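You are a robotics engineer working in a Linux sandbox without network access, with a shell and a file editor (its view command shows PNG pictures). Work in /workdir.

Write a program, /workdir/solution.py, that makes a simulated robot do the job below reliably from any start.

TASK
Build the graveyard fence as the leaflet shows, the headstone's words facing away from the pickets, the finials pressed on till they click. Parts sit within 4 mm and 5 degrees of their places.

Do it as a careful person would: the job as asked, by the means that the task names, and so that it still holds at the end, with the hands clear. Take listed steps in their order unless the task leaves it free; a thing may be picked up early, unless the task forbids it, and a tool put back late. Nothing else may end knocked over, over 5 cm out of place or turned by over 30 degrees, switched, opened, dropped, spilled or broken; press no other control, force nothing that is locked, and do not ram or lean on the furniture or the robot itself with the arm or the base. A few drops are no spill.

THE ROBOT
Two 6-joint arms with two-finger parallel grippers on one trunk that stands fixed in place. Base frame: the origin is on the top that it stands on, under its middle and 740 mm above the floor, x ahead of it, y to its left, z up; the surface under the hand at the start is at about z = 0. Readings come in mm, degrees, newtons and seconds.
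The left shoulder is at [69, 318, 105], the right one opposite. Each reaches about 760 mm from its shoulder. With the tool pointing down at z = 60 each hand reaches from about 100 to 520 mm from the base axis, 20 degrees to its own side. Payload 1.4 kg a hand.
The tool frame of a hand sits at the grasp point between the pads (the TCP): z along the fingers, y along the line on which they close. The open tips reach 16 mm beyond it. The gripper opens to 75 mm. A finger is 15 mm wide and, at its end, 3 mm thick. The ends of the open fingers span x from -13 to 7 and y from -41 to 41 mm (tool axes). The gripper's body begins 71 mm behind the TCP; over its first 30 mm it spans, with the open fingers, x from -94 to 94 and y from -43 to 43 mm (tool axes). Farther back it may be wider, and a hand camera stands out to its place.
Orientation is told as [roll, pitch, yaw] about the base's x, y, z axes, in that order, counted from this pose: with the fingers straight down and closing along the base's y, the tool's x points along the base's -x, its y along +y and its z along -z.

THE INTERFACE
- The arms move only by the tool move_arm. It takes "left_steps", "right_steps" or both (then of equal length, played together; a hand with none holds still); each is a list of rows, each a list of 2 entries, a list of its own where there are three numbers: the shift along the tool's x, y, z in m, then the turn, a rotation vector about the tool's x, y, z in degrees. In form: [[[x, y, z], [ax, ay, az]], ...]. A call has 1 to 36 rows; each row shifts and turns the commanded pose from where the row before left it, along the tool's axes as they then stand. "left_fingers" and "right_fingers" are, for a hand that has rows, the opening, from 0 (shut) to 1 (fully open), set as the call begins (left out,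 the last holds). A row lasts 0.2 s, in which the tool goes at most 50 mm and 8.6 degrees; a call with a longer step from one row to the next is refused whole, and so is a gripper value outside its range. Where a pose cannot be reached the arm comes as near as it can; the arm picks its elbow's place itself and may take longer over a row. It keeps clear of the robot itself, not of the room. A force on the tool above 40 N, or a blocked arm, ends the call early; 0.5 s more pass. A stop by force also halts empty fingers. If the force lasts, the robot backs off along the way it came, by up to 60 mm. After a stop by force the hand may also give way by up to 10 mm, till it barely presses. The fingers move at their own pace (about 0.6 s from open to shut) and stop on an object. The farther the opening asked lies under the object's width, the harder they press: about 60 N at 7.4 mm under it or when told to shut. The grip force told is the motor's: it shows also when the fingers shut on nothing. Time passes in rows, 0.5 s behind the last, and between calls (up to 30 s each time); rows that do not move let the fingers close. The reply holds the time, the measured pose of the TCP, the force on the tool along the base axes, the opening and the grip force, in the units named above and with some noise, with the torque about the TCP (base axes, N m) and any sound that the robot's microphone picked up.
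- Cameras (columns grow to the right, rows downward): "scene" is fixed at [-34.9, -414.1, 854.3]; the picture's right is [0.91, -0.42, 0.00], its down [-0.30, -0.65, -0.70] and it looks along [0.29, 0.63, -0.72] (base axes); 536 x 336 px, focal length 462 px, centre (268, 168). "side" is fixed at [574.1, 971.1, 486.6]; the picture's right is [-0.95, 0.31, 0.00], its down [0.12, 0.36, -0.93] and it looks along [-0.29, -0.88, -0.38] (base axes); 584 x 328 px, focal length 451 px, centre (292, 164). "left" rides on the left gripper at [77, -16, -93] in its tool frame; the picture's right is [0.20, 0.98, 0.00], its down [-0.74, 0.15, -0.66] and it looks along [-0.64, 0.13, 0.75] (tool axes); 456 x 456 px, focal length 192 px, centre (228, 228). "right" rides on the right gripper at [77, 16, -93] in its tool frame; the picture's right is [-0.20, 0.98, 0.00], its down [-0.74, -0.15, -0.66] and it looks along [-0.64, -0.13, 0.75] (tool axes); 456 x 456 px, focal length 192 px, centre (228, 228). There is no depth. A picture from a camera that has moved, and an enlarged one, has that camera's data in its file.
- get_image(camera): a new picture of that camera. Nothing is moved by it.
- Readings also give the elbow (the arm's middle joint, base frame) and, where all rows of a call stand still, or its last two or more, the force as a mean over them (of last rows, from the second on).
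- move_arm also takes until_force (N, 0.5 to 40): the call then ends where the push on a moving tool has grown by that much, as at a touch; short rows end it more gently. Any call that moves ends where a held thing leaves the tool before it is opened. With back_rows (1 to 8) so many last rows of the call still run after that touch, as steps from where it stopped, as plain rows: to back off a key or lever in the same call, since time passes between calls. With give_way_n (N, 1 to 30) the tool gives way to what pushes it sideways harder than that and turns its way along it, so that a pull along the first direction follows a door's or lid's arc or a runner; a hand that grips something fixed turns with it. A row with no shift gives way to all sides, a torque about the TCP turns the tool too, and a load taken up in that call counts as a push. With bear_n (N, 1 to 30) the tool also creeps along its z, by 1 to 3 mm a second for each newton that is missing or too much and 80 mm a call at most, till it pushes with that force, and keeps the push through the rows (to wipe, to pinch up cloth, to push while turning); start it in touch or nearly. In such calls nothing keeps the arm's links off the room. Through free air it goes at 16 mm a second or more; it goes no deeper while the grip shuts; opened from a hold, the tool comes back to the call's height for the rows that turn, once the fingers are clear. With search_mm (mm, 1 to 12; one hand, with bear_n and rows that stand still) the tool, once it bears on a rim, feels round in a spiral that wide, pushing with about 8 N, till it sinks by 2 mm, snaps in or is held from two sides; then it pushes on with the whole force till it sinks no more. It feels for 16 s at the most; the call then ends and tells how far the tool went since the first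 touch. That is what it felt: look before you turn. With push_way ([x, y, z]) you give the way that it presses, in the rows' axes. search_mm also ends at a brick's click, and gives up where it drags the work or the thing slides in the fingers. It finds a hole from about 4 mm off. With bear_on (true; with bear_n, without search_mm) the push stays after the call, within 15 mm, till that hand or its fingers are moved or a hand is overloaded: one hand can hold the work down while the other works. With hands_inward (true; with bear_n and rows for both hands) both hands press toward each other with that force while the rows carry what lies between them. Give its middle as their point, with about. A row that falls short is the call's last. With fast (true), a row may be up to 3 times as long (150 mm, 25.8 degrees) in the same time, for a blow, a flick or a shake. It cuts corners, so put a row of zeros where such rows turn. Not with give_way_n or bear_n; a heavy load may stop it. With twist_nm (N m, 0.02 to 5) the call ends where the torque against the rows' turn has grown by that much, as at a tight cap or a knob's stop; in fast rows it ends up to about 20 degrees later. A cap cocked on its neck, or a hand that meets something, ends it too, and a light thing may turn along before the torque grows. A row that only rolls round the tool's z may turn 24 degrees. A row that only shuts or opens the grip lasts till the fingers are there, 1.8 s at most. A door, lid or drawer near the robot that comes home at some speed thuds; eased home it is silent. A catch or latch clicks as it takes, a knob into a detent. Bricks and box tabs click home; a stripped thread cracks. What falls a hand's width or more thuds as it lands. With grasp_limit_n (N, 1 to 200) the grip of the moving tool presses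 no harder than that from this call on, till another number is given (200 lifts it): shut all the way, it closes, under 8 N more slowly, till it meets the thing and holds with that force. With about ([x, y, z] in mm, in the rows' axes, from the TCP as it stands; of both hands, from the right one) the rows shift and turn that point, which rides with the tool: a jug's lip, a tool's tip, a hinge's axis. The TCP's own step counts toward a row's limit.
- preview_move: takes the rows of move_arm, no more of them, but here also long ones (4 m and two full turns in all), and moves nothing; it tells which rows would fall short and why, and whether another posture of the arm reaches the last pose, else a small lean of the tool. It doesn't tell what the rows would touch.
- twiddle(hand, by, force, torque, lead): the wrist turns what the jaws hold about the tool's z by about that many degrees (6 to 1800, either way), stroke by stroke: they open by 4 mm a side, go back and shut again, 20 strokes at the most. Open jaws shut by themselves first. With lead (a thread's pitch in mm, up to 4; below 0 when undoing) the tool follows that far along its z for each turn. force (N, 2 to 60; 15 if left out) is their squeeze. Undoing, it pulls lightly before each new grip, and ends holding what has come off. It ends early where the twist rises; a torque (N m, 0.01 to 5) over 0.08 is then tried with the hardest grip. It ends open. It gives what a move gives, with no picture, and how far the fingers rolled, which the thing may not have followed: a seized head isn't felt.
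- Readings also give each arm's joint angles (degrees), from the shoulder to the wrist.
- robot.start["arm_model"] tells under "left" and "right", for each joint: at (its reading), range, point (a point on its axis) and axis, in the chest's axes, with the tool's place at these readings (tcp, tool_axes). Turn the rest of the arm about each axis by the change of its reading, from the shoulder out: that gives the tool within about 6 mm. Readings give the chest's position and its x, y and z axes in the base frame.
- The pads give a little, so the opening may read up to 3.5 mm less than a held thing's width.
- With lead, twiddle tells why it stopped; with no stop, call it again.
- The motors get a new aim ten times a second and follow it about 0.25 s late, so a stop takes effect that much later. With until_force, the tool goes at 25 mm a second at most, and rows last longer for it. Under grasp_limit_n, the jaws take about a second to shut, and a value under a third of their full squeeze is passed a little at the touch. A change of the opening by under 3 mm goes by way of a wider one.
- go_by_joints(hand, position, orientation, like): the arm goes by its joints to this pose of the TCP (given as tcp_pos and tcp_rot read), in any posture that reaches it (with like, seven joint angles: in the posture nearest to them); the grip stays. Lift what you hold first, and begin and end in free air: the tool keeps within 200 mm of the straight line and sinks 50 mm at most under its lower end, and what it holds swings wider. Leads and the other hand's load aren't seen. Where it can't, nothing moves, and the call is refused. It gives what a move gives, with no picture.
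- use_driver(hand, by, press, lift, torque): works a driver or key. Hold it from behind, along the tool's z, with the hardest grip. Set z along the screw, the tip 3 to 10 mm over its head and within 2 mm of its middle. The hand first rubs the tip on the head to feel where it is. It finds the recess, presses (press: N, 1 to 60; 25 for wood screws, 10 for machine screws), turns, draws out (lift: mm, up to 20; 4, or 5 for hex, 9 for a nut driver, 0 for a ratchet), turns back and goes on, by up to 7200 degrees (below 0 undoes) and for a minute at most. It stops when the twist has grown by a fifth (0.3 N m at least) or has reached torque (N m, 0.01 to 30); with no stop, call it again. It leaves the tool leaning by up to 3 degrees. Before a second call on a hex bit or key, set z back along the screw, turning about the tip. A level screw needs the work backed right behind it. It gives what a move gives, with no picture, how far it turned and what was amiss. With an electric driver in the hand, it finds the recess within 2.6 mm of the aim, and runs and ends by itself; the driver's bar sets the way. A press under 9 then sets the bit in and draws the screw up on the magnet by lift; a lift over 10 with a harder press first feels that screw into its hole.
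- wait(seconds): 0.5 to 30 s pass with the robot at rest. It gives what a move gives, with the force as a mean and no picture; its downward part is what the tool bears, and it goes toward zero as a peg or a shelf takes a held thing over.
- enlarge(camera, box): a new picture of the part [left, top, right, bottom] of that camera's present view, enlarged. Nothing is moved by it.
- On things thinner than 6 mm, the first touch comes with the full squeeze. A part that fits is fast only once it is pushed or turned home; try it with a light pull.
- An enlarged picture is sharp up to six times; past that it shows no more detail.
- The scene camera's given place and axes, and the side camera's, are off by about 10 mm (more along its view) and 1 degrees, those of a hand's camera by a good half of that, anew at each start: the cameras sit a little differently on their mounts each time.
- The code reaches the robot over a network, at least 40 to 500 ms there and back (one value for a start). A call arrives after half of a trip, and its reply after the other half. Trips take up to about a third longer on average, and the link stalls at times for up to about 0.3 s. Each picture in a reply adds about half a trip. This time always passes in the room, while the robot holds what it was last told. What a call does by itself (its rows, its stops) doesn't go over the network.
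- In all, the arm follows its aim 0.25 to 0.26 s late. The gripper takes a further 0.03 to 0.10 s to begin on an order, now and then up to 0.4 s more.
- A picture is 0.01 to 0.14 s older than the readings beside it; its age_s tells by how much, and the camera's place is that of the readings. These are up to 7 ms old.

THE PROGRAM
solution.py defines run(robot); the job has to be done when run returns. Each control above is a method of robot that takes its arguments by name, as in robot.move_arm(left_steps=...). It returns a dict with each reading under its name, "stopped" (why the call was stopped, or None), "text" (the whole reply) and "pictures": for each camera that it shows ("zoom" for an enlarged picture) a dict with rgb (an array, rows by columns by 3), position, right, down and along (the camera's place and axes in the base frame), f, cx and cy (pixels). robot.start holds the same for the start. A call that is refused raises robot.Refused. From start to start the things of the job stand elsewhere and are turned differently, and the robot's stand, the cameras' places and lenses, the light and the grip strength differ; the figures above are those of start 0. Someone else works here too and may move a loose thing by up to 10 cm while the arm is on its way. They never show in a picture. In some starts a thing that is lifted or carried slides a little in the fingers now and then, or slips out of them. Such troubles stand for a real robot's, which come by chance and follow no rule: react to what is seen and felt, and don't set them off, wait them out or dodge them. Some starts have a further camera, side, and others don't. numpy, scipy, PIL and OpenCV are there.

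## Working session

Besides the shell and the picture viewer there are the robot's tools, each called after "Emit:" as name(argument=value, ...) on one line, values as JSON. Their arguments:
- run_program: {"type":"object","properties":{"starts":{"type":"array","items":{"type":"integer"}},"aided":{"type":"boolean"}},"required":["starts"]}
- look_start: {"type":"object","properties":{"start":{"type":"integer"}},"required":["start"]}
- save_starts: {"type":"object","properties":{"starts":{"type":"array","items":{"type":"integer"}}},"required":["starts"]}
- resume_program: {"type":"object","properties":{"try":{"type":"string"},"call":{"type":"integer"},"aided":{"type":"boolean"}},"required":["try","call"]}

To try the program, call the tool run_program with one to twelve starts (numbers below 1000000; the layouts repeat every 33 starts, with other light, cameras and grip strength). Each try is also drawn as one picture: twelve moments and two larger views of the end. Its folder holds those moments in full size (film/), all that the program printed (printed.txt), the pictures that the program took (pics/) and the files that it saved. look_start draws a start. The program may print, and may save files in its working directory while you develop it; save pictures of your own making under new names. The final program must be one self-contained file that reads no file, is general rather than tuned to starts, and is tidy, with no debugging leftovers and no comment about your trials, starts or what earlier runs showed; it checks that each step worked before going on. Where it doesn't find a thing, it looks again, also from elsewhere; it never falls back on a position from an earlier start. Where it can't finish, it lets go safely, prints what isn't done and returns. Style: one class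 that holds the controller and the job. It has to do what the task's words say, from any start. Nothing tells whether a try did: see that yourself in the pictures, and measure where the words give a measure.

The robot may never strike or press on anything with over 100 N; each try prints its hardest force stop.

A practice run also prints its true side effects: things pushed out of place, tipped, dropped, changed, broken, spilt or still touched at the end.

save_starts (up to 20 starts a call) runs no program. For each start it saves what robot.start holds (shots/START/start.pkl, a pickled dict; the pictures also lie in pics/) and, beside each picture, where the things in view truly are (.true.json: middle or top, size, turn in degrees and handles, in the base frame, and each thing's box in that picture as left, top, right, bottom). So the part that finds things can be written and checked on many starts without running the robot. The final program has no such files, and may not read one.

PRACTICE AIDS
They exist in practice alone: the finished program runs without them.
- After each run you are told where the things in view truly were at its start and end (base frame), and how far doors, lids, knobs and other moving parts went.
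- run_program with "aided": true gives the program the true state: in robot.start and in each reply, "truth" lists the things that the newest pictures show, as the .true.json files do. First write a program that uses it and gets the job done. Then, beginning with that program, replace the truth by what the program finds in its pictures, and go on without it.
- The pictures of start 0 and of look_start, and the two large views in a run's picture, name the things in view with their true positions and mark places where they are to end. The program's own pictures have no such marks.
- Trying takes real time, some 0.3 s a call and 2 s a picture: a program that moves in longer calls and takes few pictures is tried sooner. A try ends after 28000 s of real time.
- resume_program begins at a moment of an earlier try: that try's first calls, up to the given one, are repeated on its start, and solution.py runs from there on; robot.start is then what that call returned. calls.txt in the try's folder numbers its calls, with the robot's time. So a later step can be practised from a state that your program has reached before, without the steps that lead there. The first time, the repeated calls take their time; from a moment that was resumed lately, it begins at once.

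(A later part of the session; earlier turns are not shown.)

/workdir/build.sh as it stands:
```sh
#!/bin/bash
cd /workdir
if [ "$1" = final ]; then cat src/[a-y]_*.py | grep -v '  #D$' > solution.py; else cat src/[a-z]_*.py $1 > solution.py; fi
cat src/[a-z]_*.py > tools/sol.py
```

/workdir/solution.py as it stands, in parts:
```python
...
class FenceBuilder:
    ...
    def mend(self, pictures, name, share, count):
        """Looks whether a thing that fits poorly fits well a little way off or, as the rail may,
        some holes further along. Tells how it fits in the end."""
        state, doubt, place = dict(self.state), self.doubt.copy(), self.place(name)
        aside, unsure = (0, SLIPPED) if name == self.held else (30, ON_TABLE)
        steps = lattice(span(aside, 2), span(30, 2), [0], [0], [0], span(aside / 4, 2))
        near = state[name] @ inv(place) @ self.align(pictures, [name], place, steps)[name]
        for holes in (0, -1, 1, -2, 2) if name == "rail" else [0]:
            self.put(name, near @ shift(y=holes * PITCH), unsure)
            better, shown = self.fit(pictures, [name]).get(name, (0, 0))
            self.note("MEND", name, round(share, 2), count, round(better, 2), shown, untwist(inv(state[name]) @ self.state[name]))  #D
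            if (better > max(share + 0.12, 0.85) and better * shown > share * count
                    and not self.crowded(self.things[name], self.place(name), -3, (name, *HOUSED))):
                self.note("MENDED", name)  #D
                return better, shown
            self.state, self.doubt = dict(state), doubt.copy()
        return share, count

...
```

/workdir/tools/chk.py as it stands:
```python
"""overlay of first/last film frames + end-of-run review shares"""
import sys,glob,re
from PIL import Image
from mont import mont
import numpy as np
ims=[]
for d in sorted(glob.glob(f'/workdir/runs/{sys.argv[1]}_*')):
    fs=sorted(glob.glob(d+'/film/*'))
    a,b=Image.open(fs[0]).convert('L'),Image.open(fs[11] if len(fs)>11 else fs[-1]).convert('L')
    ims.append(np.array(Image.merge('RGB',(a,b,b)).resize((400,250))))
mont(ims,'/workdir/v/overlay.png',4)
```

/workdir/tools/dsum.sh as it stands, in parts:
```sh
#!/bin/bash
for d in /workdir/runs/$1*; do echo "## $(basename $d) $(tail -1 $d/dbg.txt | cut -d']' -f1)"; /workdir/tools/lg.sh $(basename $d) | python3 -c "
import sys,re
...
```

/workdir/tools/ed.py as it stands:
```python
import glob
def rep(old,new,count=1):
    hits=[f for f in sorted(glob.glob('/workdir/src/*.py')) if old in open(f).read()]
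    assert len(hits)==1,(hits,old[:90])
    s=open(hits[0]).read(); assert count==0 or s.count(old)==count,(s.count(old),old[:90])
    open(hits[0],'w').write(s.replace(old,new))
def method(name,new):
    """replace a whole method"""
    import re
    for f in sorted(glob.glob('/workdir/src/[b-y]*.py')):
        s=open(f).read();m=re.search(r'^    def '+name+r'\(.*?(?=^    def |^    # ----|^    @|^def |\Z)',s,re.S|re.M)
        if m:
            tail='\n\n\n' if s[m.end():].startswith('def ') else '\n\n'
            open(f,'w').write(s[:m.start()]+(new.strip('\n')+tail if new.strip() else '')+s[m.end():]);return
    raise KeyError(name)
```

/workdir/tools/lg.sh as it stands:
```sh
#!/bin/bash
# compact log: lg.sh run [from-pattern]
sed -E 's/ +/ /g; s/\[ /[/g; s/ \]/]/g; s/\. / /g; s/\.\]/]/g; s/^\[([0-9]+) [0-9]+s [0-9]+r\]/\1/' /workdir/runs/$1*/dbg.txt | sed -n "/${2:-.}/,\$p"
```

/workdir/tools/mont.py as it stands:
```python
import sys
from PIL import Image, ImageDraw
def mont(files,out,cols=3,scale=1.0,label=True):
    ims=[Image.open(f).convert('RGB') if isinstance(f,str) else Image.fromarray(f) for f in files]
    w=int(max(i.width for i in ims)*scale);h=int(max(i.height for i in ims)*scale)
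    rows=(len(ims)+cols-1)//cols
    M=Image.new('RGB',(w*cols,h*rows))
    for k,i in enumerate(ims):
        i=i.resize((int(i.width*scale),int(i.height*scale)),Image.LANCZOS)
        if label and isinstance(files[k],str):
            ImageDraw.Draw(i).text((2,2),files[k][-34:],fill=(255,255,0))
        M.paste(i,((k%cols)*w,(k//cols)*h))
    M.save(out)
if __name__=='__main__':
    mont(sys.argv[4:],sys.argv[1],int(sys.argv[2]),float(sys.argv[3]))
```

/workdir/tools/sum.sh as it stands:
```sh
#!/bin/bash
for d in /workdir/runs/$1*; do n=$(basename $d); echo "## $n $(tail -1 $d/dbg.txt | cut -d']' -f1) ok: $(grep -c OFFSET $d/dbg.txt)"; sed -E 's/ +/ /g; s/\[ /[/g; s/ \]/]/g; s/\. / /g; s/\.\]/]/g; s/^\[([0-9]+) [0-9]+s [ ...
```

View /workdir/v/overlay.png

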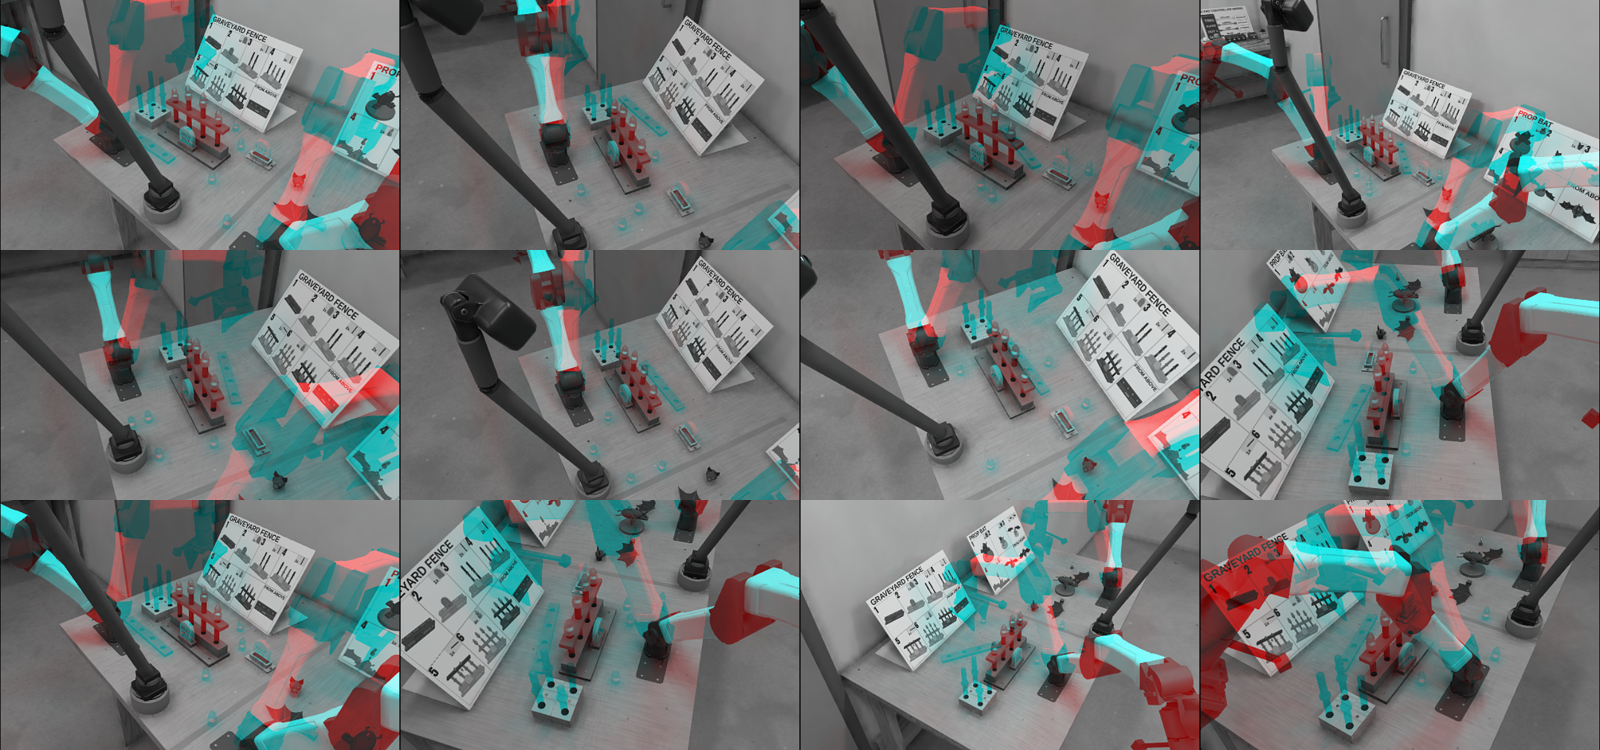

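```bash
cd /workdir && tools/lg.sh 033_start430 | awk '$1>=276 && $1<=290' | grep -E "MEND|MISHAP|grasp|plans" | cut -c1-150; echo; tools/lg.sh 033_start433 | awk '($1>=245 && $1<=248) || ($1>=355 && $1<=368)' | grep -E "MEND|MISHAP|grasp|inhand|finial1" | sed -E 's/ (base|block|holder|short.|tall.|stone|finial[023]):[0-9.\/]+//g' | cut -c1-170; echo;  tools/lg.sh 033_start452 | awk '$1>=458 && $1<=490' | grep -E "MEND|MISHAP|grasp|inhand|found|plans|!!" | cut -c1-170; echo; tools/lg.sh 033_start446 | awk '$1>=35 && $1<=75' | grep -E "MISHAP|grasp|inhand|travel|plans|preview|foresee" | cut -c1-170
```

```text
278 MEND rail 0.08 552 0.42 552 [16.3 21.7 0.8 -0.1 0.1 -1.8]
278 MEND rail 0.08 552 0.28 665 [14.3 -38.2 0.7 0 0 -2.4]
278 MEND rail 0.08 552 0.69 433 [18.2 81.9 0.6 -0.1 0 -1.4]
278 MEND rail 0.08 552 0.2 723 [12.2 -100 0.8 0.3 0 -0.9]
278 MEND rail 0.08 552 0.86 270 [20.2 143 -0 0 -0 -0.5]
278 MENDED rail
278 MISHAP rail is not where it was 57.6 [411.6 322.7 72.8]
279 plans rail [(-5, np.float64(6.4)), (-6, np.float64(6.8)), (-7, np.float64(6.4)), (-7, np.float64(5.0))]
284 MEND rail 0.66 545 0.67 544 [0 -0 -0 -0 -0 -0]
284 MEND rail 0.66 545 0.99 529 [0 -60.1 -0 0 -0 0]
284 MENDED rail
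284 MISHAP rail is not where it was 57.6 [382.9 577.6 76.1]
285 plans rail [(-5, np.float64(6.4)), (-5, np.float64(6.4)), (-7, np.float64(6.8)), (-8, np.float64(11.6))]

247 MEND rail 0.15 770 0.98 800 [-6 -29.4 -0 0 0 -0.3]
247 MENDED rail
247 MISHAP rail is not where it was 57.7 [327.1 178.1 71.7]
357 look [196] ['left'] finial1:0.72/93 rail:0.69/35
357 MEND finial 1 0.72 93 0.74 92 [0 0 -0 0 -0 0.4]
357 grasp finial 1 [99.3 187.7 0.1 -0 -0.1 1.6] err [-1 1.2 -1.7 -0.1 0.1 0.3] [71.9 -30.5 147.8 55.3 109 57]
362 look [198] ['left'] finial1:0.46/78 rail:0.71/48
362 look [199] ['left'] finial1:0.43/76
362 MISHAP finial 1 has shifted in the hand 21.8 [97.2 188.6 76.2]
366 look [201] ['left'] finial1:0.73/71 rail:0.93/161
366 look [202] ['left'] finial1:0.72/76
366 line 6.1 [1.8 -0.8 27.8 -2.9 2.8 -0.2] inhand [-1.5 0.9 6.2 3.2 1.2 -1.6]

459 plans finial 3 [(16, np.float64(0.4)), (16, np.float64(0.4)), (15, np.float64(1.2)), (15, np.float64(2.0))]
468 grasp finial 3 [341 420.6 0.1 -0.1 -0.1 -63.3] err [-0.3 -0.4 0.9 -0.2 0.1 -0] [-20.9 5.5 122.9 38.5 113.4 67.1]
472 MISHAP finial 3 is not held well 12.2 [334.8 416.9 65.7]
473 !! {'stopped': 'stopped (left hand): the held thing left the tool; the commanded pose is now the measured one', 'stopped (left hand)': 'the held thing left the tool; 
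479 found finial 3 side 0.68 [322 389.9 10.8] [-46.9 -87.7 -10.3]
488 plans finial 3 [(7, np.float64(11.0)), (7, np.float64(13.3)), (7, np.float64(9.3)), (6, np.float64(11.6))]

35 foresee finial 0 20.4
35 foresee finial 1 19.3
35 foresee finial 2 17.7
35 foresee finial 3 15.8
35 foresee rail -13.8
35 plans rail [(9, np.float64(11.0)), (7, np.float64(12.8)), (5, np.float64(14.2)), (5, np.float64(11.2))]
35 travel [61.9 -9.9 125.5 70.3 89.6 -29.7] 5
49 grasp rail [136.5 239 0 -0.1 -0.3 -0.1] err [0.2 0.1 1.2 -0.1 0.1 -0] [62.1 -5 134.7 56 89.9 -29.2]
56 inhand [-1 -0 -1.7 0.1 -0.1 -0.1] 31.0
56 travel [53.9 -4.1 123.9 66.6 89.5 55.2] None
56 MISHAP there is no way to set rail down 31.0 [137 150 68.2]
57 travel [81.2 11.2 106.7 67.9 89.9 -19] 2
60 line 24.4 [-1.8 8.1 44.4 1.1 -0 0] inhand [-1.2 -0 -1.7 0.1 0.1 -0.1]
67 line 2.5 [-1.6 -1.3 5.1 -0.5 0 0] inhand [-1.3 0 -1.5 0 -0.3 -0.1]
72 line 1.0 [-0.1 0.9 7 -0.2 0 0.1] inhand [-1.3 0 -1.5 0 -0.3 -0.1]
```

```bash
cd /workdir && cat > /tmp/e4.py <<'EOF'
import sys; sys.path.insert(0,'/workdir/tools')
from ed import *
rep('''better * shown > share * count
''','''better * shown > max(share, 0.6) * count
''')
EOF
python3 /tmp/e4.py; ./build.sh final; awk 'length>100' solution.py; ./build.sh
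```

```text
(no output)
```

Emit:
run_program(starts=[462,465,468,471,473,474,475,477,478,481,483,484])

```text
start 462: the program ran to its end; ended at 680 s after 464 calls; force stops 0; side effects: none; picture: runs/034_start462/film.png
truly, at the start (base frame, mm): short picket middle [222.0, 403.0, 74.0], turned -90.0 degrees; tall picket middle [278.0, 403.0, 89.0], turned -90.0 degrees; tall picket middle [278.0, 347.0, 89.0], turned -90.0 degrees; short picket middle [222.0, 347.0, 74.0], turned -90.0 degrees; fence cross rail middle [383.0, 285.0, 6.0], turned 59.0 degrees; small headstone middle [330.0, -35.0, 44.0], turned -90.0 degrees; finial middle [229.0, -25.0, 24.0], turned 98.0 degrees; finial middle [348.0, 100.0, 24.0], turned -2.0 degrees; finial middle [156.0, 230.0, 24.0], turned 46.0 degrees; finial middle [430.0, -66.0, 24.0], turned -124.0 degrees; bat head middle [312.0, -173.0, 25.0], turned -150.0 degrees; bat body middle [257.0, -385.0, 42.0], turned -180.0 degrees; right bat wing middle [234.0, -226.0, 8.0], turned 180.0 degrees; bat leaflet middle [614.0, -385.0, 133.0], turned -90.0 degrees
truly, at the end (base frame, mm): short picket middle [256.0, 260.0, 80.0], turned -151.0 degrees; tall picket middle [256.0, 200.0, 95.0], turned -147.0 degrees; tall picket middle [256.0, 140.0, 95.0], turned -148.0 degrees; short picket middle [256.0, 80.0, 80.0], turned -176.0 degrees; fence cross rail middle [256.0, 169.0, 116.0], turned -90.0 degrees; small headstone middle [216.0, 170.0, 50.0], turned -90.0 degrees; finial middle [256.0, 80.0, 157.0], turned 112.0 degrees; finial middle [256.0, 200.0, 187.0], turned 61.0 degrees; finial middle [256.0, 140.0, 187.0], turned -44.0 degrees; finial middle [256.0, 260.0, 157.0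], turned -96.0 degrees
The fence is built.

start 465: the program ran to its end; ended at 1033 s after 586 calls; force stops 0; side effects: none; picture: runs/034_start465/film.png
truly, at the start (base frame, mm): short picket middle [222.0, 353.0, 74.0], turned -90.0 degrees; tall picket middle [278.0, 353.0, 89.0], turned -90.0 degrees; tall picket middle [281.0, 292.0, 89.0], turned -81.0 degrees; short picket middle [222.0, 297.0, 74.0], turned -90.0 degrees; fence cross rail middle [317.0, 134.0, 6.0], turned -90.0 degrees; small headstone middle [330.0, -85.0, 44.0], turned -90.0 degrees; finial middle [381.0, 77.0, 24.0], turned -90.0 degrees; finial middle [140.0, 28.0, 24.0], turned 91.0 degrees; finial middle [154.0, -92.0, 24.0], turned 55.0 degrees; finial middle [269.0, -152.0, 24.0], turned -82.0 degrees; bat head middle [312.0, -223.0, 25.0], turned -150.0 degrees; fence leaflet middle [585.0, 236.0, 133.0], turned -103.0 degrees; right bat wing middle [234.0, -277.0, 8.0], turned 180.0 degrees; bat body middle [257.0, -435.0, 42.0], turned 180.0 degrees; bat leaflet middle [614.0, -435.0, 133.0], turned -90.0 degrees
truly, at the end (base frame, mm): short picket middle [256.0, 210.0, 80.0], turned -163.0 degrees; tall picket middle [256.0, 150.0, 95.0], turned -135.0 degrees; tall picket middle [256.0, 90.0, 95.0], turned -136.0 degrees; short picket middle [256.0, 30.0, 80.0], turned -121.0 degrees; fence cross rail middle [256.0, 119.0, 116.0], turned -91.0 degrees; small headstone middle [216.0, 120.0, 50.0], turned -90.0 degrees; finial middle [256.0, 150.0, 187.0], turned -56.0 degrees; finial middle [256.0, 30.0, 157.0], turned 103.0 degrees; finial middle [256.0, 210.0, 157.0], turned 98.0 degrees; finial middle [256.0, 90.0, 187.0],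 turned -63.0 degrees
Setback: the pickets can't be told apart
The fence is built.

start 468: the program ran to its end; ended at 769 s after 466 calls; force stops 0; side effects: none; picture: runs/034_start468/film.png
truly, at the start (base frame, mm): short picket middle [222.0, 453.0, 74.0], turned -90.0 degrees; tall picket middle [278.0, 453.0, 89.0], turned -90.0 degrees; tall picket middle [278.0, 397.0, 89.0], turned -90.0 degrees; short picket middle [222.0, 397.0, 74.0], turned -90.0 degrees; fence cross rail middle [228.0, 524.0, 6.0], turned 8.0 degrees; small headstone middle [330.0, 15.0, 44.0], turned -90.0 degrees; finial middle [122.0, 217.0, 24.0], turned -15.0 degrees; finial middle [112.0, 78.0, 24.0], turned 145.0 degrees; finial middle [380.0, 210.0, 24.0], turned 36.0 degrees; finial middle [407.0, -60.0, 24.0], turned -41.0 degrees; bat body middle [257.0, -335.0, 42.0], turned -180.0 degrees; bat leaflet middle [614.0, -335.0, 133.0], turned -90.0 degrees; bat head middle [312.0, -123.0, 25.0], turned -150.0 degrees; right bat wing middle [234.0, -176.0, 8.0], turned 180.0 degrees
truly, at the end (base frame, mm): short picket middle [256.0, 310.0, 80.0], turned -149.0 degrees; tall picket middle [256.0, 250.0, 95.0], turned -140.0 degrees; tall picket middle [256.0, 190.0, 95.0], turned -139.0 degrees; short picket middle [256.0, 130.0, 80.0], turned -178.0 degrees; fence cross rail middle [256.0, 220.0, 116.0], turned -90.0 degrees; small headstone middle [216.0, 220.0, 50.0], turned -90.0 degrees; finial middle [256.0, 310.0, 157.0], turned -2.0 degrees; finial middle [256.0, 190.0, 187.0], turned -137.0 degrees; finial middle [256.0, 250.0, 187.0], turned 88.0 degrees; finial middle [256.0, 130.0, 157.0], turned -40.0 degrees; bat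 body middle [257.0, -335.0, 42.0], turned -180.0 degrees
The fence is built.

start 471: the program ran to its end; ended at 1179 s after 587 calls; force stops 0; side effects: none; picture: runs/034_start471/film.png
truly, at the start (base frame, mm): short picket middle [222.0, 353.0, 74.0], turned -90.0 degrees; tall picket middle [278.0, 353.0, 89.0], turned -90.0 degrees; tall picket middle [278.0, 297.0, 89.0], turned -81.0 degrees; short picket middle [222.0, 297.0, 74.0], turned -90.0 degrees; fence cross rail middle [420.0, 18.0, 6.0], turned 89.0 degrees; small headstone middle [330.0, -85.0, 44.0], turned -90.0 degrees; finial middle [202.0, -66.0, 24.0], turned -152.0 degrees; finial middle [336.0, 216.0, 24.0], turned 32.0 degrees; finial middle [124.0, 123.0, 24.0], turned -160.0 degrees; finial middle [72.0, -105.0, 24.0], turned 171.0 degrees; bat head middle [312.0, -223.0, 25.0], turned -150.0 degrees; right bat wing middle [234.0, -277.0, 8.0], turned 180.0 degrees; bat body middle [257.0, -435.0, 42.0], turned 180.0 degrees; fence leaflet middle [602.0, 169.0, 133.0], turned -96.0 degrees; bat leaflet middle [614.0, -435.0, 133.0], turned -90.0 degrees
truly, at the end (base frame, mm): short picket middle [256.0, 210.0, 80.0], turned -102.0 degrees; tall picket middle [256.0, 150.0, 95.0], turned -153.0 degrees; tall picket middle [256.0, 90.0, 95.0], turned -142.0 degrees; short picket middle [256.0, 30.0, 80.0], turned -144.0 degrees; fence cross rail middle [256.0, 119.0, 116.0], turned 90.0 degrees; small headstone middle [216.0, 120.0, 50.0], turned -89.0 degrees; finial middle [256.0, 30.0, 157.0], turned -139.0 degrees; finial middle [256.0, 150.0, 187.0], turned 91.0 degrees; finial middle [256.0, 90.0, 187.0], turned -99.0 degrees; finial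 middle [256.0, 210.0, 157.0], turned -101.0 degrees; bat body middle [257.0, -435.0, 42.0], turned 180.0 degrees
The fence is built.

start 473: the program ran to its end; ended at 644 s after 439 calls; force stops 0; side effects: none; picture: runs/034_start473/film.png
truly, at the start (base frame, mm): short picket middle [222.0, 353.0, 74.0], turned -90.0 degrees; tall picket middle [278.0, 353.0, 89.0], turned -90.0 degrees; tall picket middle [278.0, 297.0, 89.0], turned -81.0 degrees; short picket middle [222.0, 297.0, 74.0], turned -90.0 degrees; fence cross rail middle [398.0, 77.0, 6.0], turned 88.0 degrees; small headstone middle [330.0, -85.0, 44.0], turned -90.0 degrees; finial middle [102.0, 82.0, 24.0], turned 153.0 degrees; finial middle [145.0, 149.0, 24.0], turned -49.0 degrees; finial middle [189.0, -85.0, 24.0], turned 129.0 degrees; finial middle [240.0, -125.0, 24.0], turned 25.0 degrees; bat head middle [312.0, -223.0, 25.0], turned -150.0 degrees; right bat wing middle [234.0, -277.0, 8.0], turned 180.0 degrees; bat body middle [257.0, -435.0, 42.0], turned 180.0 degrees; bat leaflet middle [614.0, -435.0, 133.0], turned -90.0 degrees; fence leaflet middle [583.0, 40.0, 133.0], turned -82.0 degrees
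truly, at the end (base frame, mm): short picket middle [256.0, 210.0, 80.0], turned -94.0 degrees; tall picket middle [256.0, 150.0, 95.0], turned -151.0 degrees; tall picket middle [256.0, 90.0, 95.0], turned -144.0 degrees; short picket middle [256.0, 30.0, 80.0], turned -123.0 degrees; fence cross rail middle [256.0, 119.0, 116.0], turned 90.0 degrees; small headstone middle [216.0, 120.0, 50.0], turned -90.0 degrees; finial middle [256.0, 90.0, 187.0], turned 141.0 degrees; finial middle [256.0, 150.0, 187.0], turned -61.0 degrees; finial middle [256.0, 210.0, 157.0], turned 178.0 degrees; finial middle [256.0, 30.0, 157.0], turned 26.0 degrees; bat body middle [257.0, -435.0, 42.0], turned 180.0 degrees
The fence is built.

start 474: the program ran to its end; ended at 682 s after 440 calls; force stops 0; side effects: none; picture: runs/034_start474/film.png
truly, at the start (base frame, mm): short picket middle [222.0, 353.0, 74.0], turned -90.0 degrees; tall picket middle [278.0, 353.0, 89.0], turned -90.0 degrees; tall picket middle [278.0, 297.0, 89.0], turned -81.0 degrees; short picket middle [222.0, 297.0, 74.0], turned -90.0 degrees; fence cross rail middle [397.0, 318.0, 6.0], turned 62.0 degrees; small headstone middle [330.0, -85.0, 44.0], turned -90.0 degrees; finial middle [138.0, -52.0, 24.0], turned 100.0 degrees; finial middle [131.0, 139.0, 24.0], turned -84.0 degrees; finial middle [350.0, 169.0, 24.0], turned 179.0 degrees; finial middle [434.0, -70.0, 24.0], turned -39.0 degrees; bat head middle [312.0, -223.0, 25.0], turned -150.0 degrees; right bat wing middle [234.0, -277.0, 8.0], turned 180.0 degrees; bat body middle [257.0, -435.0, 42.0], turned 180.0 degrees; fence leaflet middle [606.0, 149.0, 133.0], turned -84.0 degrees; bat leaflet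 middle [614.0, -435.0, 133.0], turned -90.0 degrees
truly, at the end (base frame, mm): short picket middle [256.0, 210.0, 80.0], turned -163.0 degrees; tall picket middle [256.0, 150.0, 95.0], turned -153.0 degrees; tall picket middle [256.0, 90.0, 95.0], turned -140.0 degrees; short picket middle [256.0, 30.0, 80.0], turned -161.0 degrees; fence cross rail middle [257.0, 119.0, 116.0], turned -90.0 degrees; small headstone middle [216.0, 120.0, 50.0], turned -90.0 degrees; finial middle [256.0, 30.0, 157.0], turned 132.0 degrees; finial middle [256.0, 90.0, 187.0], turned -26.0 degrees; finial middle [256.0, 150.0, 187.0], turned -143.0 degrees; finial middle [256.0, 210.0, 157.0], turned -21.0 degrees; bat body middle [257.0, -435.0, 42.0], turned 180.0 degrees
The fence is built.

start 475: the program ran to its end; ended at 810 s after 526 calls; force stops 0; side effects: none; picture: runs/034_start475/film.png
truly, at the start (base frame, mm): short picket middle [222.0, 353.0, 74.0], turned -90.0 degrees; tall picket middle [278.0, 353.0, 89.0], turned -90.0 degrees; tall picket middle [278.0, 297.0, 89.0], turned -81.0 degrees; short picket middle [222.0, 297.0, 74.0], turned -90.0 degrees; fence cross rail middle [362.0, 266.0, 6.0], turned -91.0 degrees; small headstone middle [330.0, -85.0, 44.0], turned -90.0 degrees; finial middle [180.0, 250.0, 24.0], turned -43.0 degrees; finial middle [62.0, 52.0, 24.0], turned -112.0 degrees; finial middle [352.0, 97.0, 24.0], turned 25.0 degrees; finial middle [162.0, -99.0, 24.0], turned 68.0 degrees; bat head middle [312.0, -223.0, 25.0], turned -150.0 degrees; right bat wing middle [234.0, -277.0, 8.0], turned 180.0 degrees; bat body middle [257.0, -435.0, 42.0], turned 180.0 degrees; bat leaflet middle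 [614.0, -435.0, 133.0], turned -90.0 degrees; fence leaflet middle [576.0, 26.0, 133.0], turned -104.0 degrees
truly, at the end (base frame, mm): short picket middle [256.0, 210.0, 80.0], turned -165.0 degrees; tall picket middle [256.0, 150.0, 95.0], turned -148.0 degrees; tall picket middle [256.0, 90.0, 95.0], turned -131.0 degrees; short picket middle [256.0, 30.0, 80.0], turned -178.0 degrees; fence cross rail middle [256.0, 119.0, 116.0], turned -90.0 degrees; small headstone middle [216.0, 120.0, 50.0], turned -89.0 degrees; finial middle [256.0, 210.0, 157.0], turned -2.0 degrees; finial middle [256.0, 150.0, 187.0], turned -9.0 degrees; finial middle [256.0, 90.0, 187.0], turned 70.0 degrees; finial middle [256.0, 30.0, 157.0], turned 79.0 degrees; bat body middle [257.0, -435.0, 42.0], turned 180.0 degrees
The fence is built.

start 477: the program ran to its end; ended at 651 s after 463 calls; force stops 0; side effects: none; picture: runs/034_start477/film.png
truly, at the start (base frame, mm): short picket middle [222.0, 403.0, 74.0], turned -90.0 degrees; tall picket middle [278.0, 403.0, 89.0], turned -90.0 degrees; tall picket middle [278.0, 347.0, 89.0], turned -90.0 degrees; short picket middle [222.0, 347.0, 74.0], turned -90.0 degrees; fence cross rail middle [365.0, 260.0, 6.0], turned -99.0 degrees; small headstone middle [330.0, -35.0, 44.0], turned -90.0 degrees; finial middle [87.0, -13.0, 24.0], turned 166.0 degrees; finial middle [139.0, 13.0, 24.0], turned 175.0 degrees; finial middle [121.0, 161.0, 24.0], turned -153.0 degrees; finial middle [409.0, 79.0, 24.0], turned -104.0 degrees; bat head middle [312.0, -173.0, 25.0], turned -150.0 degrees; bat body middle [257.0, -385.0, 42.0], turned -180.0 degrees; right bat wing middle [234.0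, -226.0, 8.0], turned 180.0 degrees; bat leaflet middle [614.0, -385.0, 133.0], turned -90.0 degrees; fence leaflet middle [569.0, 104.0, 133.0], turned -96.0 degrees
truly, at the end (base frame, mm): short picket middle [256.0, 260.0, 80.0], turned -146.0 degrees; tall picket middle [256.0, 200.0, 95.0], turned -143.0 degrees; tall picket middle [256.0, 140.0, 95.0], turned -145.0 degrees; short picket middle [256.0, 80.0, 80.0], turned 171.0 degrees; fence cross rail middle [256.0, 169.0, 116.0], turned -90.0 degrees; small headstone middle [216.0, 170.0, 50.0], turned -90.0 degrees; finial middle [256.0, 260.0, 157.0], turned 166.0 degrees; finial middle [256.0, 80.0, 157.0], turned -156.0 degrees; finial middle [256.0, 140.0, 187.0], turned -163.0 degrees; finial middle [256.0, 200.0, 187.0], turned -72.0 degrees; bat body middle [257.0, -385.0, 42.0], turned -180.0 degrees
The fence is built.

start 478: the program ran to its end; ended at 674 s after 468 calls; force stops 0; side effects: none; picture: runs/034_start478/film.png
truly, at the start (base frame, mm): short picket middle [222.0, 453.0, 74.0], turned -90.0 degrees; tall picket middle [278.0, 453.0, 89.0], turned -90.0 degrees; tall picket middle [278.0, 397.0, 89.0], turned -90.0 degrees; short picket middle [222.0, 397.0, 74.0], turned -90.0 degrees; fence cross rail middle [407.0, 14.0, 6.0], turned 94.0 degrees; small headstone middle [330.0, 15.0, 44.0], turned -90.0 degrees; finial middle [380.0, 291.0, 24.0], turned -138.0 degrees; finial middle [174.0, 287.0, 24.0], turned 128.0 degrees; finial middle [146.0, 146.0, 24.0], turned 59.0 degrees; finial middle [221.0, 45.0, 24.0], turned 86.0 degrees; bat body middle [257.0, -335.0, 42.0], turned -180.0 degrees; bat leaflet middle [614.0, -335.0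, 133.0], turned -90.0 degrees; bat head middle [312.0, -123.0, 25.0], turned -150.0 degrees; right bat wing middle [234.0, -176.0, 8.0], turned 180.0 degrees
truly, at the end (base frame, mm): short picket middle [256.0, 310.0, 80.0], turned -156.0 degrees; tall picket middle [256.0, 250.0, 95.0], turned -154.0 degrees; tall picket middle [256.0, 190.0, 95.0], turned -153.0 degrees; short picket middle [256.0, 130.0, 80.0], turned -176.0 degrees; fence cross rail middle [257.0, 220.0, 116.0], turned 90.0 degrees; small headstone middle [216.0, 220.0, 50.0], turned -89.0 degrees; finial middle [256.0, 250.0, 187.0], turned -94.0 degrees; finial middle [256.0, 190.0, 187.0], turned 93.0 degrees; finial middle [256.0, 130.0, 157.0], turned 28.0 degrees; finial middle [256.0, 310.0, 157.0], turned 158.0 degrees
The fence is built.

start 481: the program ran to its end; ended at 1116 s after 546 calls; force stops 0; side effects: none; picture: runs/034_start481/film.png
truly, at the start (base frame, mm): short picket middle [222.0, 403.0, 74.0], turned -90.0 degrees; tall picket middle [278.0, 403.0, 89.0], turned -90.0 degrees; tall picket middle [278.0, 347.0, 89.0], turned -90.0 degrees; short picket middle [222.0, 347.0, 74.0], turned -90.0 degrees; fence cross rail middle [402.0, 129.0, 6.0], turned 128.0 degrees; small headstone middle [330.0, -35.0, 44.0], turned -90.0 degrees; finial middle [138.0, 181.0, 24.0], turned 18.0 degrees; finial middle [431.0, -8.0, 24.0], turned -118.0 degrees; finial middle [142.0, 122.0, 24.0], turned 115.0 degrees; finial middle [167.0, -64.0, 24.0], turned -171.0 degrees; bat head middle [312.0, -173.0, 25.0], turned -150.0 degrees; bat body middle [257.0, -385.0, 42.0], turned -180.0 degrees; right bat wing middle [234.0, -226.0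, 8.0], turned 180.0 degrees; bat leaflet middle [614.0, -385.0, 133.0], turned -90.0 degrees
truly, at the end (base frame, mm): short picket middle [256.0, 260.0, 80.0], turned -108.0 degrees; tall picket middle [256.0, 200.0, 95.0], turned -141.0 degrees; tall picket middle [256.0, 140.0, 95.0], turned -144.0 degrees; short picket middle [256.0, 80.0, 80.0], turned -136.0 degrees; fence cross rail middle [257.0, 169.0, 116.0], turned 90.0 degrees; small headstone middle [216.0, 170.0, 50.0], turned -90.0 degrees; finial middle [256.0, 140.0, 187.0], turned -20.0 degrees; finial middle [256.0, 260.0, 157.0], turned -88.0 degrees; finial middle [256.0, 200.0, 187.0], turned -168.0 degrees; finial middle [256.0, 80.0, 157.0], turned -157.0 degrees; bat body middle [257.0, -385.0, 42.0], turned -180.0 degrees
Setback: the left hand's camera does not find the base
The fence is built.

start 483: the program ran to its end; ended at 778 s after 548 calls; force stops 0; side effects: none; picture: runs/034_start483/film.png
truly, at the start (base frame, mm): short picket middle [222.0, 353.0, 74.0], turned -90.0 degrees; tall picket middle [278.0, 353.0, 89.0], turned -90.0 degrees; tall picket middle [278.0, 297.0, 89.0], turned -82.0 degrees; short picket middle [222.0, 297.0, 74.0], turned -90.0 degrees; fence cross rail middle [372.0, 311.0, 6.0], turned -91.0 degrees; small headstone middle [330.0, -85.0, 44.0], turned -90.0 degrees; finial middle [131.0, 140.0, 24.0], turned 65.0 degrees; finial middle [169.0, 19.0, 24.0], turned 98.0 degrees; finial middle [440.0, -12.0, 24.0], turned 128.0 degrees; finial middle [400.0, 151.0, 24.0], turned 96.0 degrees; bat head middle [312.0, -223.0, 25.0], turned -150.0 degrees; right bat wing middle [234.0, -277.0, 8.0], turned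 180.0 degrees; bat body middle [257.0, -435.0, 42.0], turned 180.0 degrees; bat leaflet middle [614.0, -435.0, 133.0], turned -90.0 degrees; fence leaflet middle [612.0, 73.0, 133.0], turned -94.0 degrees
truly, at the end (base frame, mm): short picket middle [256.0, 210.0, 80.0], turned -162.0 degrees; tall picket middle [256.0, 150.0, 95.0], turned -148.0 degrees; tall picket middle [256.0, 90.0, 95.0], turned -144.0 degrees; short picket middle [256.0, 30.0, 80.0], turned -163.0 degrees; fence cross rail middle [256.0, 119.0, 116.0], turned -90.0 degrees; small headstone middle [216.0, 120.0, 50.0], turned -90.0 degrees; finial middle [256.0, 90.0, 187.0], turned 129.0 degrees; finial middle [256.0, 30.0, 157.0], turned 6.0 degrees; finial middle [256.0, 210.0, 157.0], turned 138.0 degrees; finial middle [256.0, 150.0, 187.0], turned 123.0 degrees; bat body middle [257.0, -435.0, 42.0], turned 180.0 degrees
Setback: finial 0 has shifted in the hand
Setback: finial 0 is not held well
The fence is built.

start 484: the program ran to its end; ended at 684 s after 421 calls; force stops 0; side effects: none; picture: runs/034_start484/film.png
truly, at the start (base frame, mm): short picket middle [222.0, 403.0, 74.0], turned -90.0 degrees; tall picket middle [278.0, 403.0, 89.0], turned -90.0 degrees; tall picket middle [278.0, 347.0, 89.0], turned -90.0 degrees; short picket middle [222.0, 347.0, 74.0], turned -90.0 degrees; fence cross rail middle [383.0, 219.0, 6.0], turned 105.0 degrees; small headstone middle [330.0, -35.0, 44.0], turned -90.0 degrees; finial middle [147.0, -69.0, 24.0], turned 128.0 degrees; finial middle [479.0, -87.0, 24.0], turned -82.0 degrees; finial middle [375.0, 62.0, 24.0], turned 102.0 degrees; finial middle [136.0, 97.0, 24.0], turned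 -152.0 degrees; bat head middle [312.0, -173.0, 25.0], turned -150.0 degrees; bat body middle [257.0, -385.0, 42.0], turned -180.0 degrees; right bat wing middle [234.0, -226.0, 8.0], turned 180.0 degrees; bat leaflet middle [614.0, -385.0, 133.0], turned -90.0 degrees
truly, at the end (base frame, mm): short picket middle [256.0, 260.0, 80.0], turned -141.0 degrees; tall picket middle [256.0, 200.0, 95.0], turned -133.0 degrees; tall picket middle [256.0, 140.0, 95.0], turned -175.0 degrees; short picket middle [256.0, 80.0, 80.0], turned -174.0 degrees; fence cross rail middle [256.0, 169.0, 116.0], turned 90.0 degrees; small headstone middle [216.0, 170.0, 50.0], turned -89.0 degrees; finial middle [256.0, 80.0, 157.0], turned 142.0 degrees; finial middle [256.0, 260.0, 157.0], turned -51.0 degrees; finial middle [256.0, 200.0, 187.0], turned 150.0 degrees; finial middle [256.0, 140.0, 187.0], turned -88.0 degrees; bat body middle [257.0, -385.0, 42.0], turned -180.0 degrees
The fence is built.
```

```bash
cd /workdir; tools/sum.sh 034 130 14 | grep -v -E "'stopped'| END \[\]|MENDED rail"; tools/py chk.py 034
```

```text
## 034_start462 [464 679s 934r ok: 86
31 RELOCATE finial 2 left 14 [160 100 0 0 0 -45.1]
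## 034_start465 [586 1033s 1287r ok: 86
45 MISHAP the pickets can't be told apart 75.0 [249.7 293.7 229.9]
86 MISHAP the pickets can't be told apart 75.0 [276.9 344 230.4]
## 034_start468 [466 767s 999r ok: 86
38 RELOCATE finial 1 left 10 [140 20 0 -0 -0 -165]
## 034_start471 [587 1176s 1450r ok: 86
## 034_start473 [439 643s 879r ok: 86
## 034_start474 [440 681s 882r ok: 86
## 034_start475 [526 809s 1076r ok: 86
## 034_start477 [463 650s 913r ok: 86
32 RELOCATE finial 1 left 10 [120 60 0 0 0 -74]
## 034_start478 [468 674s 973r ok: 86
32 RELOCATE finial 2 left 5 [380 380 0 0 0 -49.3]
## 034_start481 [546 1114s 1491r ok: 86
37 MISHAP the left hand's camera does not find the base 75.1 [37.3 464.7 200]
75 MISHAP the left hand's camera does not find the base 75.1 [49.3 468 179]
## 034_start483 [548 777s 1039r ok: 87
373 MISHAP finial 0 has shifted in the hand 22.3 [132 5.4 72.5]
376 MISHAP finial 0 is not held well 0.0 [226.4 20 186.9]
## 034_start484 [421 682s 882r ok: 86
```

```bash
cd /workdir && tools/lg.sh 034_start465 | awk '$1<=45' | grep -E "rated (tall|short)|close|found|MISHAP|WIDE" | cut -c1-175 | head -32; echo; tools/lg.sh 034_start481 | awk '$1<=24' | grep -v -E "rated|close|travel" | cut -c1-150 | head -30
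```

```text
5 close ('base', 0.81, 0.76, 0.97, 317, 267, 103)
5 found base scene 0.81 [251.2 103.7 22] [-0 -0 100]
5 close ('block', 0.8, 0.8, 1.0, 91, 267, 310)
5 found block scene 0.8 [266.6 309.3 16.8] [0 0 100]
5 close ('filled-holder', 0.8, 0.78, 0.99, 144, 337, -104)
5 found filled-holder scene 0.8 [337.1 -104.1 41] [-0 0.1 100]
6 close ('rail', 0.88, 0.91, 0.99, 205, 329, 116)
6 found rail scene 0.88 [329.2 116.1 6] [-0 -0 100]
6 close ('leaflet 0', 0.65, 0.75, 0.74, 117, 602, 230) ('leaflet 0', 0.88, 0.95, 1.0, 119, 589, 200)
6 found leaflet 0 scene 0.88 [589.1 200.7 138.6] [0.3 0.9 100]
6 close ('leaflet 1', 0.79, 0.95, 1.0, 28, 615, -460) ('leaflet 1', 0.79, 0.95, 1.0, 28, 607, -464)
6 found leaflet 1 scene 0.79 [605.8 -462.6 133.5] [-0.6 1.1 100]
8 rated tall [(0.85, 0.92, 0.97, 107, 292, 337), (0.59, 0.68, 0.69, 106, 236, 338), (0.53, 0.59, 0.66, 110, 235, 282)]
9 close ('tall 0', 0.85, 0.91, 0.96, 112, 292, 337) ('short', 0.7, 0.78, 0.83, 89, 292, 337)
9 found tall 0 scene 0.85 [292.2 337.5 88.5] [0.1 0.2 100]
10 close ('tall 1', 0.57, 0.65, 0.68, 111, 236, 339) ('short', 0.86, 0.93, 0.99, 93, 236, 339)
11 close ('tall 1', 0.6, 0.69, 0.7, 97, 235, 282) ('short', 0.85, 0.95, 0.98, 85, 235, 282)
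11 rated short [(0.84, 0.92, 0.98, 88, 236, 338), (0.83, 0.94, 0.95, 81, 235, 282)]
12 close ('short 0', 0.86, 0.94, 0.99, 95, 236, 339) ('tall', 0.71, 0.8, 0.82, 91, 236, 339)
12 found short 0 scene 0.86 [236 338.6 73.4] [0.1 0.1 100]
13 close ('short 1', 0.84, 0.95, 0.95, 86, 235, 282) ('tall', 0.72, 0.83, 0.84, 83, 235, 283)
13 found short 1 scene 0.84 [235.2 282.6 73.5] [0 0.1 100]
14 rated tall [(0.43, 0.73, 0.37, 62, 294, 275)]
18 WIDE left [0.72, 0.92] 252.0
30 rated tall []
31 rated tall [(0.36, 0.64, 0.33, 60, 294, 276)]
35 rated tall []
38 rated tall []
41 rated tall []
44 rated tall [(0.48, 0.81, 0.38, 81, 295, 275)]
45 close ('tall 1', 0.39, 0.7, 0.26, 111, 296, 276)
45 MISHAP the pickets can't be told apart 75.0 [249.7 293.7 229.9]

2 look [1] ['left'] finger+:1.00/69 finger-:0.90/79
2 look [2] ['right'] finger+:1.00/70 finger-:0.91/78
3 found base scene 0.77 [11.2 508.3 22] [-0 0 100]
3 found block scene 0.71 [240.9 357.7 16.8] [-0 0 100]
3 found filled-holder scene 0.69 [325.8 -51.3 41] [-0 0 100]
4 found rail scene 0.92 [395.4 113.6 6] [0 0 100]
4 found leaflet 0 scene 0.9 [611 271.6 137.5] [0.9 1.6 100]
5 look [3] ['side'] base:0.17/150 block:0.78/41 filled-holder:0.88/82 rail:0.94/99
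5 look [4] ['side'] base:0.22/146 block:0.79/38 filled-holder:0.87/79 rail:0.97/97
5 look [5] ['side'] base:0.24/152 block:0.85/40 filled-holder:0.86/77 rail:0.96/94
5 WIDE side [0.47, 0.5, 0.51] 269.0
6 look [6] ['scene'] block:0.83/216
7 found tall 0 scene 0.84 [269.3 387.2 88.4] [0.2 -0 100]
8 found tall 1 scene 0.83 [269.9 331.3 88.5] [0.2 -0 100]
9 found short 0 scene 0.78 [213.3 386.9 73.4] [0.1 -0.1 100]
10 found short 1 scene 0.78 [213.8 331 73.4] [0.1 -0 100]
13 look [7] ['left'] base:0.02/490 block:0.96/129 short0:0.98/44 short1:1.00/18 tall0:0.98/42
13 look [8] ['left'] base:0.02/484 block:0.94/127 short0:0.93/42 short1:0.89/18 tall0:1.00/42
13 look [9] ['left'] base:0.01/481 block:0.92/131 short0:0.98/46 short1:1.00/16 tall0:1.00/43
13 WIDE left [0.22, 0.21, 0.21] 612.0
16 look [10] ['left'] base:0.04/304
16 look [11] ['left'] base:0.07/274
16 look [12] ['left'] base:0.02/517
16 WIDE left [0.04, 0.07, 0.02] 517.0
19 look [13] ['left'] base:0.02/448
19 look [14] ['left'] base:0.04/452
19 look [15] ['left'] base:0.03/307 block:0.01/124 short0:0.00/45 short1:0.00/14
19 WIDE left [0.02, 0.04, 0.02] 431.0
22 look [16] ['left'] base:0.07/502
22 look [17] ['left'] base:0.06/406
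```

```bash
cd /workdir && tools/lg.sh 034_start481 | grep -E "rated base|found base" | cut -c1-190; tools/lg.sh 034_start465 | awk '$1>86 && $1<260' | grep -E "found tall 1|grasp tall|inhand \[.*\] 14" | cut -c1-150;  tools/lg.sh 034_start471 | grep -E "=====|found finial|found rail|found filled" | cut -c1-70 | tr '\n' ';'; ls runs/034_start465/pics | sed -n 25,36p | tr '\n' ' '; cd tools; python3 mont.py ../v/m.png 3 1.0 ../runs/034_start481/pics/*_scene.png --  2>/dev/null; python3 - <<'EOF'
import glob
from mont import mont
a=sorted(glob.glob('/workdir/runs/034_start481/pics/*_scene.png'))[1]
z=sorted(glob.glob('/workdir/runs/034_start465/pics/*_zoom.png'))[2]
mont([a,z,'/workdir/runs/034_start465/pics/000_scene.png'],'/workdir/v/m.png',3,0.9)
EOF
```

```text
3 rated base [(0.72, 0.96, 0.9, 21, 26, 513), (0.7, 0.63, 0.88, 325, 254, 157), (0.69, 0.63, 0.87, 325, 254, 157), (0.58, 0.6, 0.67, 306, 259, 151)]
3 found base scene 0.77 [11.2 508.3 22] [-0 0 100]
41 rated base [(0.7, 0.62, 0.88, 331, 254, 151), (0.7, 0.98, 1.0, 12, -5, 519), (0.69, 0.62, 0.88, 323, 254, 157), (0.4, 0.41, 0.52, 299, 544, 188)]
41 found base scene 0.67 [10.4 524.7 22] [0 -0 100]
79 rated base [(0.7, 0.63, 0.88, 321, 254, 151), (0.44, 0.44, 0.57, 273, 551, 182), (0.38, 0.39, 0.49, 276, 545, 183), (0.37, 0.39, 0.46, 307, 386, 99)]
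79 found base scene 0.7 [238.6 151.7 22] [0 0 100]
133 found tall 1 left 0.62 [291.6 279.5 88.2] [-1.3 -2.3 100]
196 grasp tall 1 [287.7 286.2 6.4 4.1 2.4 9.9] err [0.6 0.8 -0.4 0.1 0.3 -0.2] [10.8 -28.3 128.2 52.4 106.9 17.9]
203 inhand [0.8 0.5 -0.5 -0.2 -0.2 -0.6] 14.6
238 grasp tall 0 [287.5 341.9 5.9 0.2 0.7 -0.3] err [-1.3 0.3 -0.2 -0.1 -0.2 0.1] [-16.2 -30.9 130.2 49.5 83.6 -12]
245 inhand [3.2 0 -0.5 0.3 -0.4 0.5] 14.6
3 found filled-holder scene 0.82 [331.4 -70.2 41] [0 0 100];4 found rail scene 0.9 [421.9 34.4 6] [0 -0.3 100];25 found finial 0 scene 0.77 [203.8 -50.3 24.1] [0 0.1 100];26 found finial 1 scene 0.78 [74.1 -91 24.1] [-0 0.1 100];30 found finial 2 scene 0.8 [125 138.8 24.1] [0 0.1 100];32 found finial 3 scene 0.81 [336.6 232.5 24] [-0 0.1 100];32 ===== stone;150 ===== tall 0;201 ===== tall 1;252 ===== short 1;304 ===== short 0;365 ===== rail;417 ===== stone;417 ===== tall 0;417 ===== tall 1;417 ===== short 1;417 ===== short 0;417 ===== rail;417 ===== finial 0;451 ===== finial 1;490 ===== finial 2;532 ===== finial 3;016_zoom.json 016_zoom.png 018_zoom.json 018_zoom.png 023_left.json 023_left.png 027_left.json 027_left.png 031_left.json 031_left.png 036_scene.json 036_scene.png 
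```

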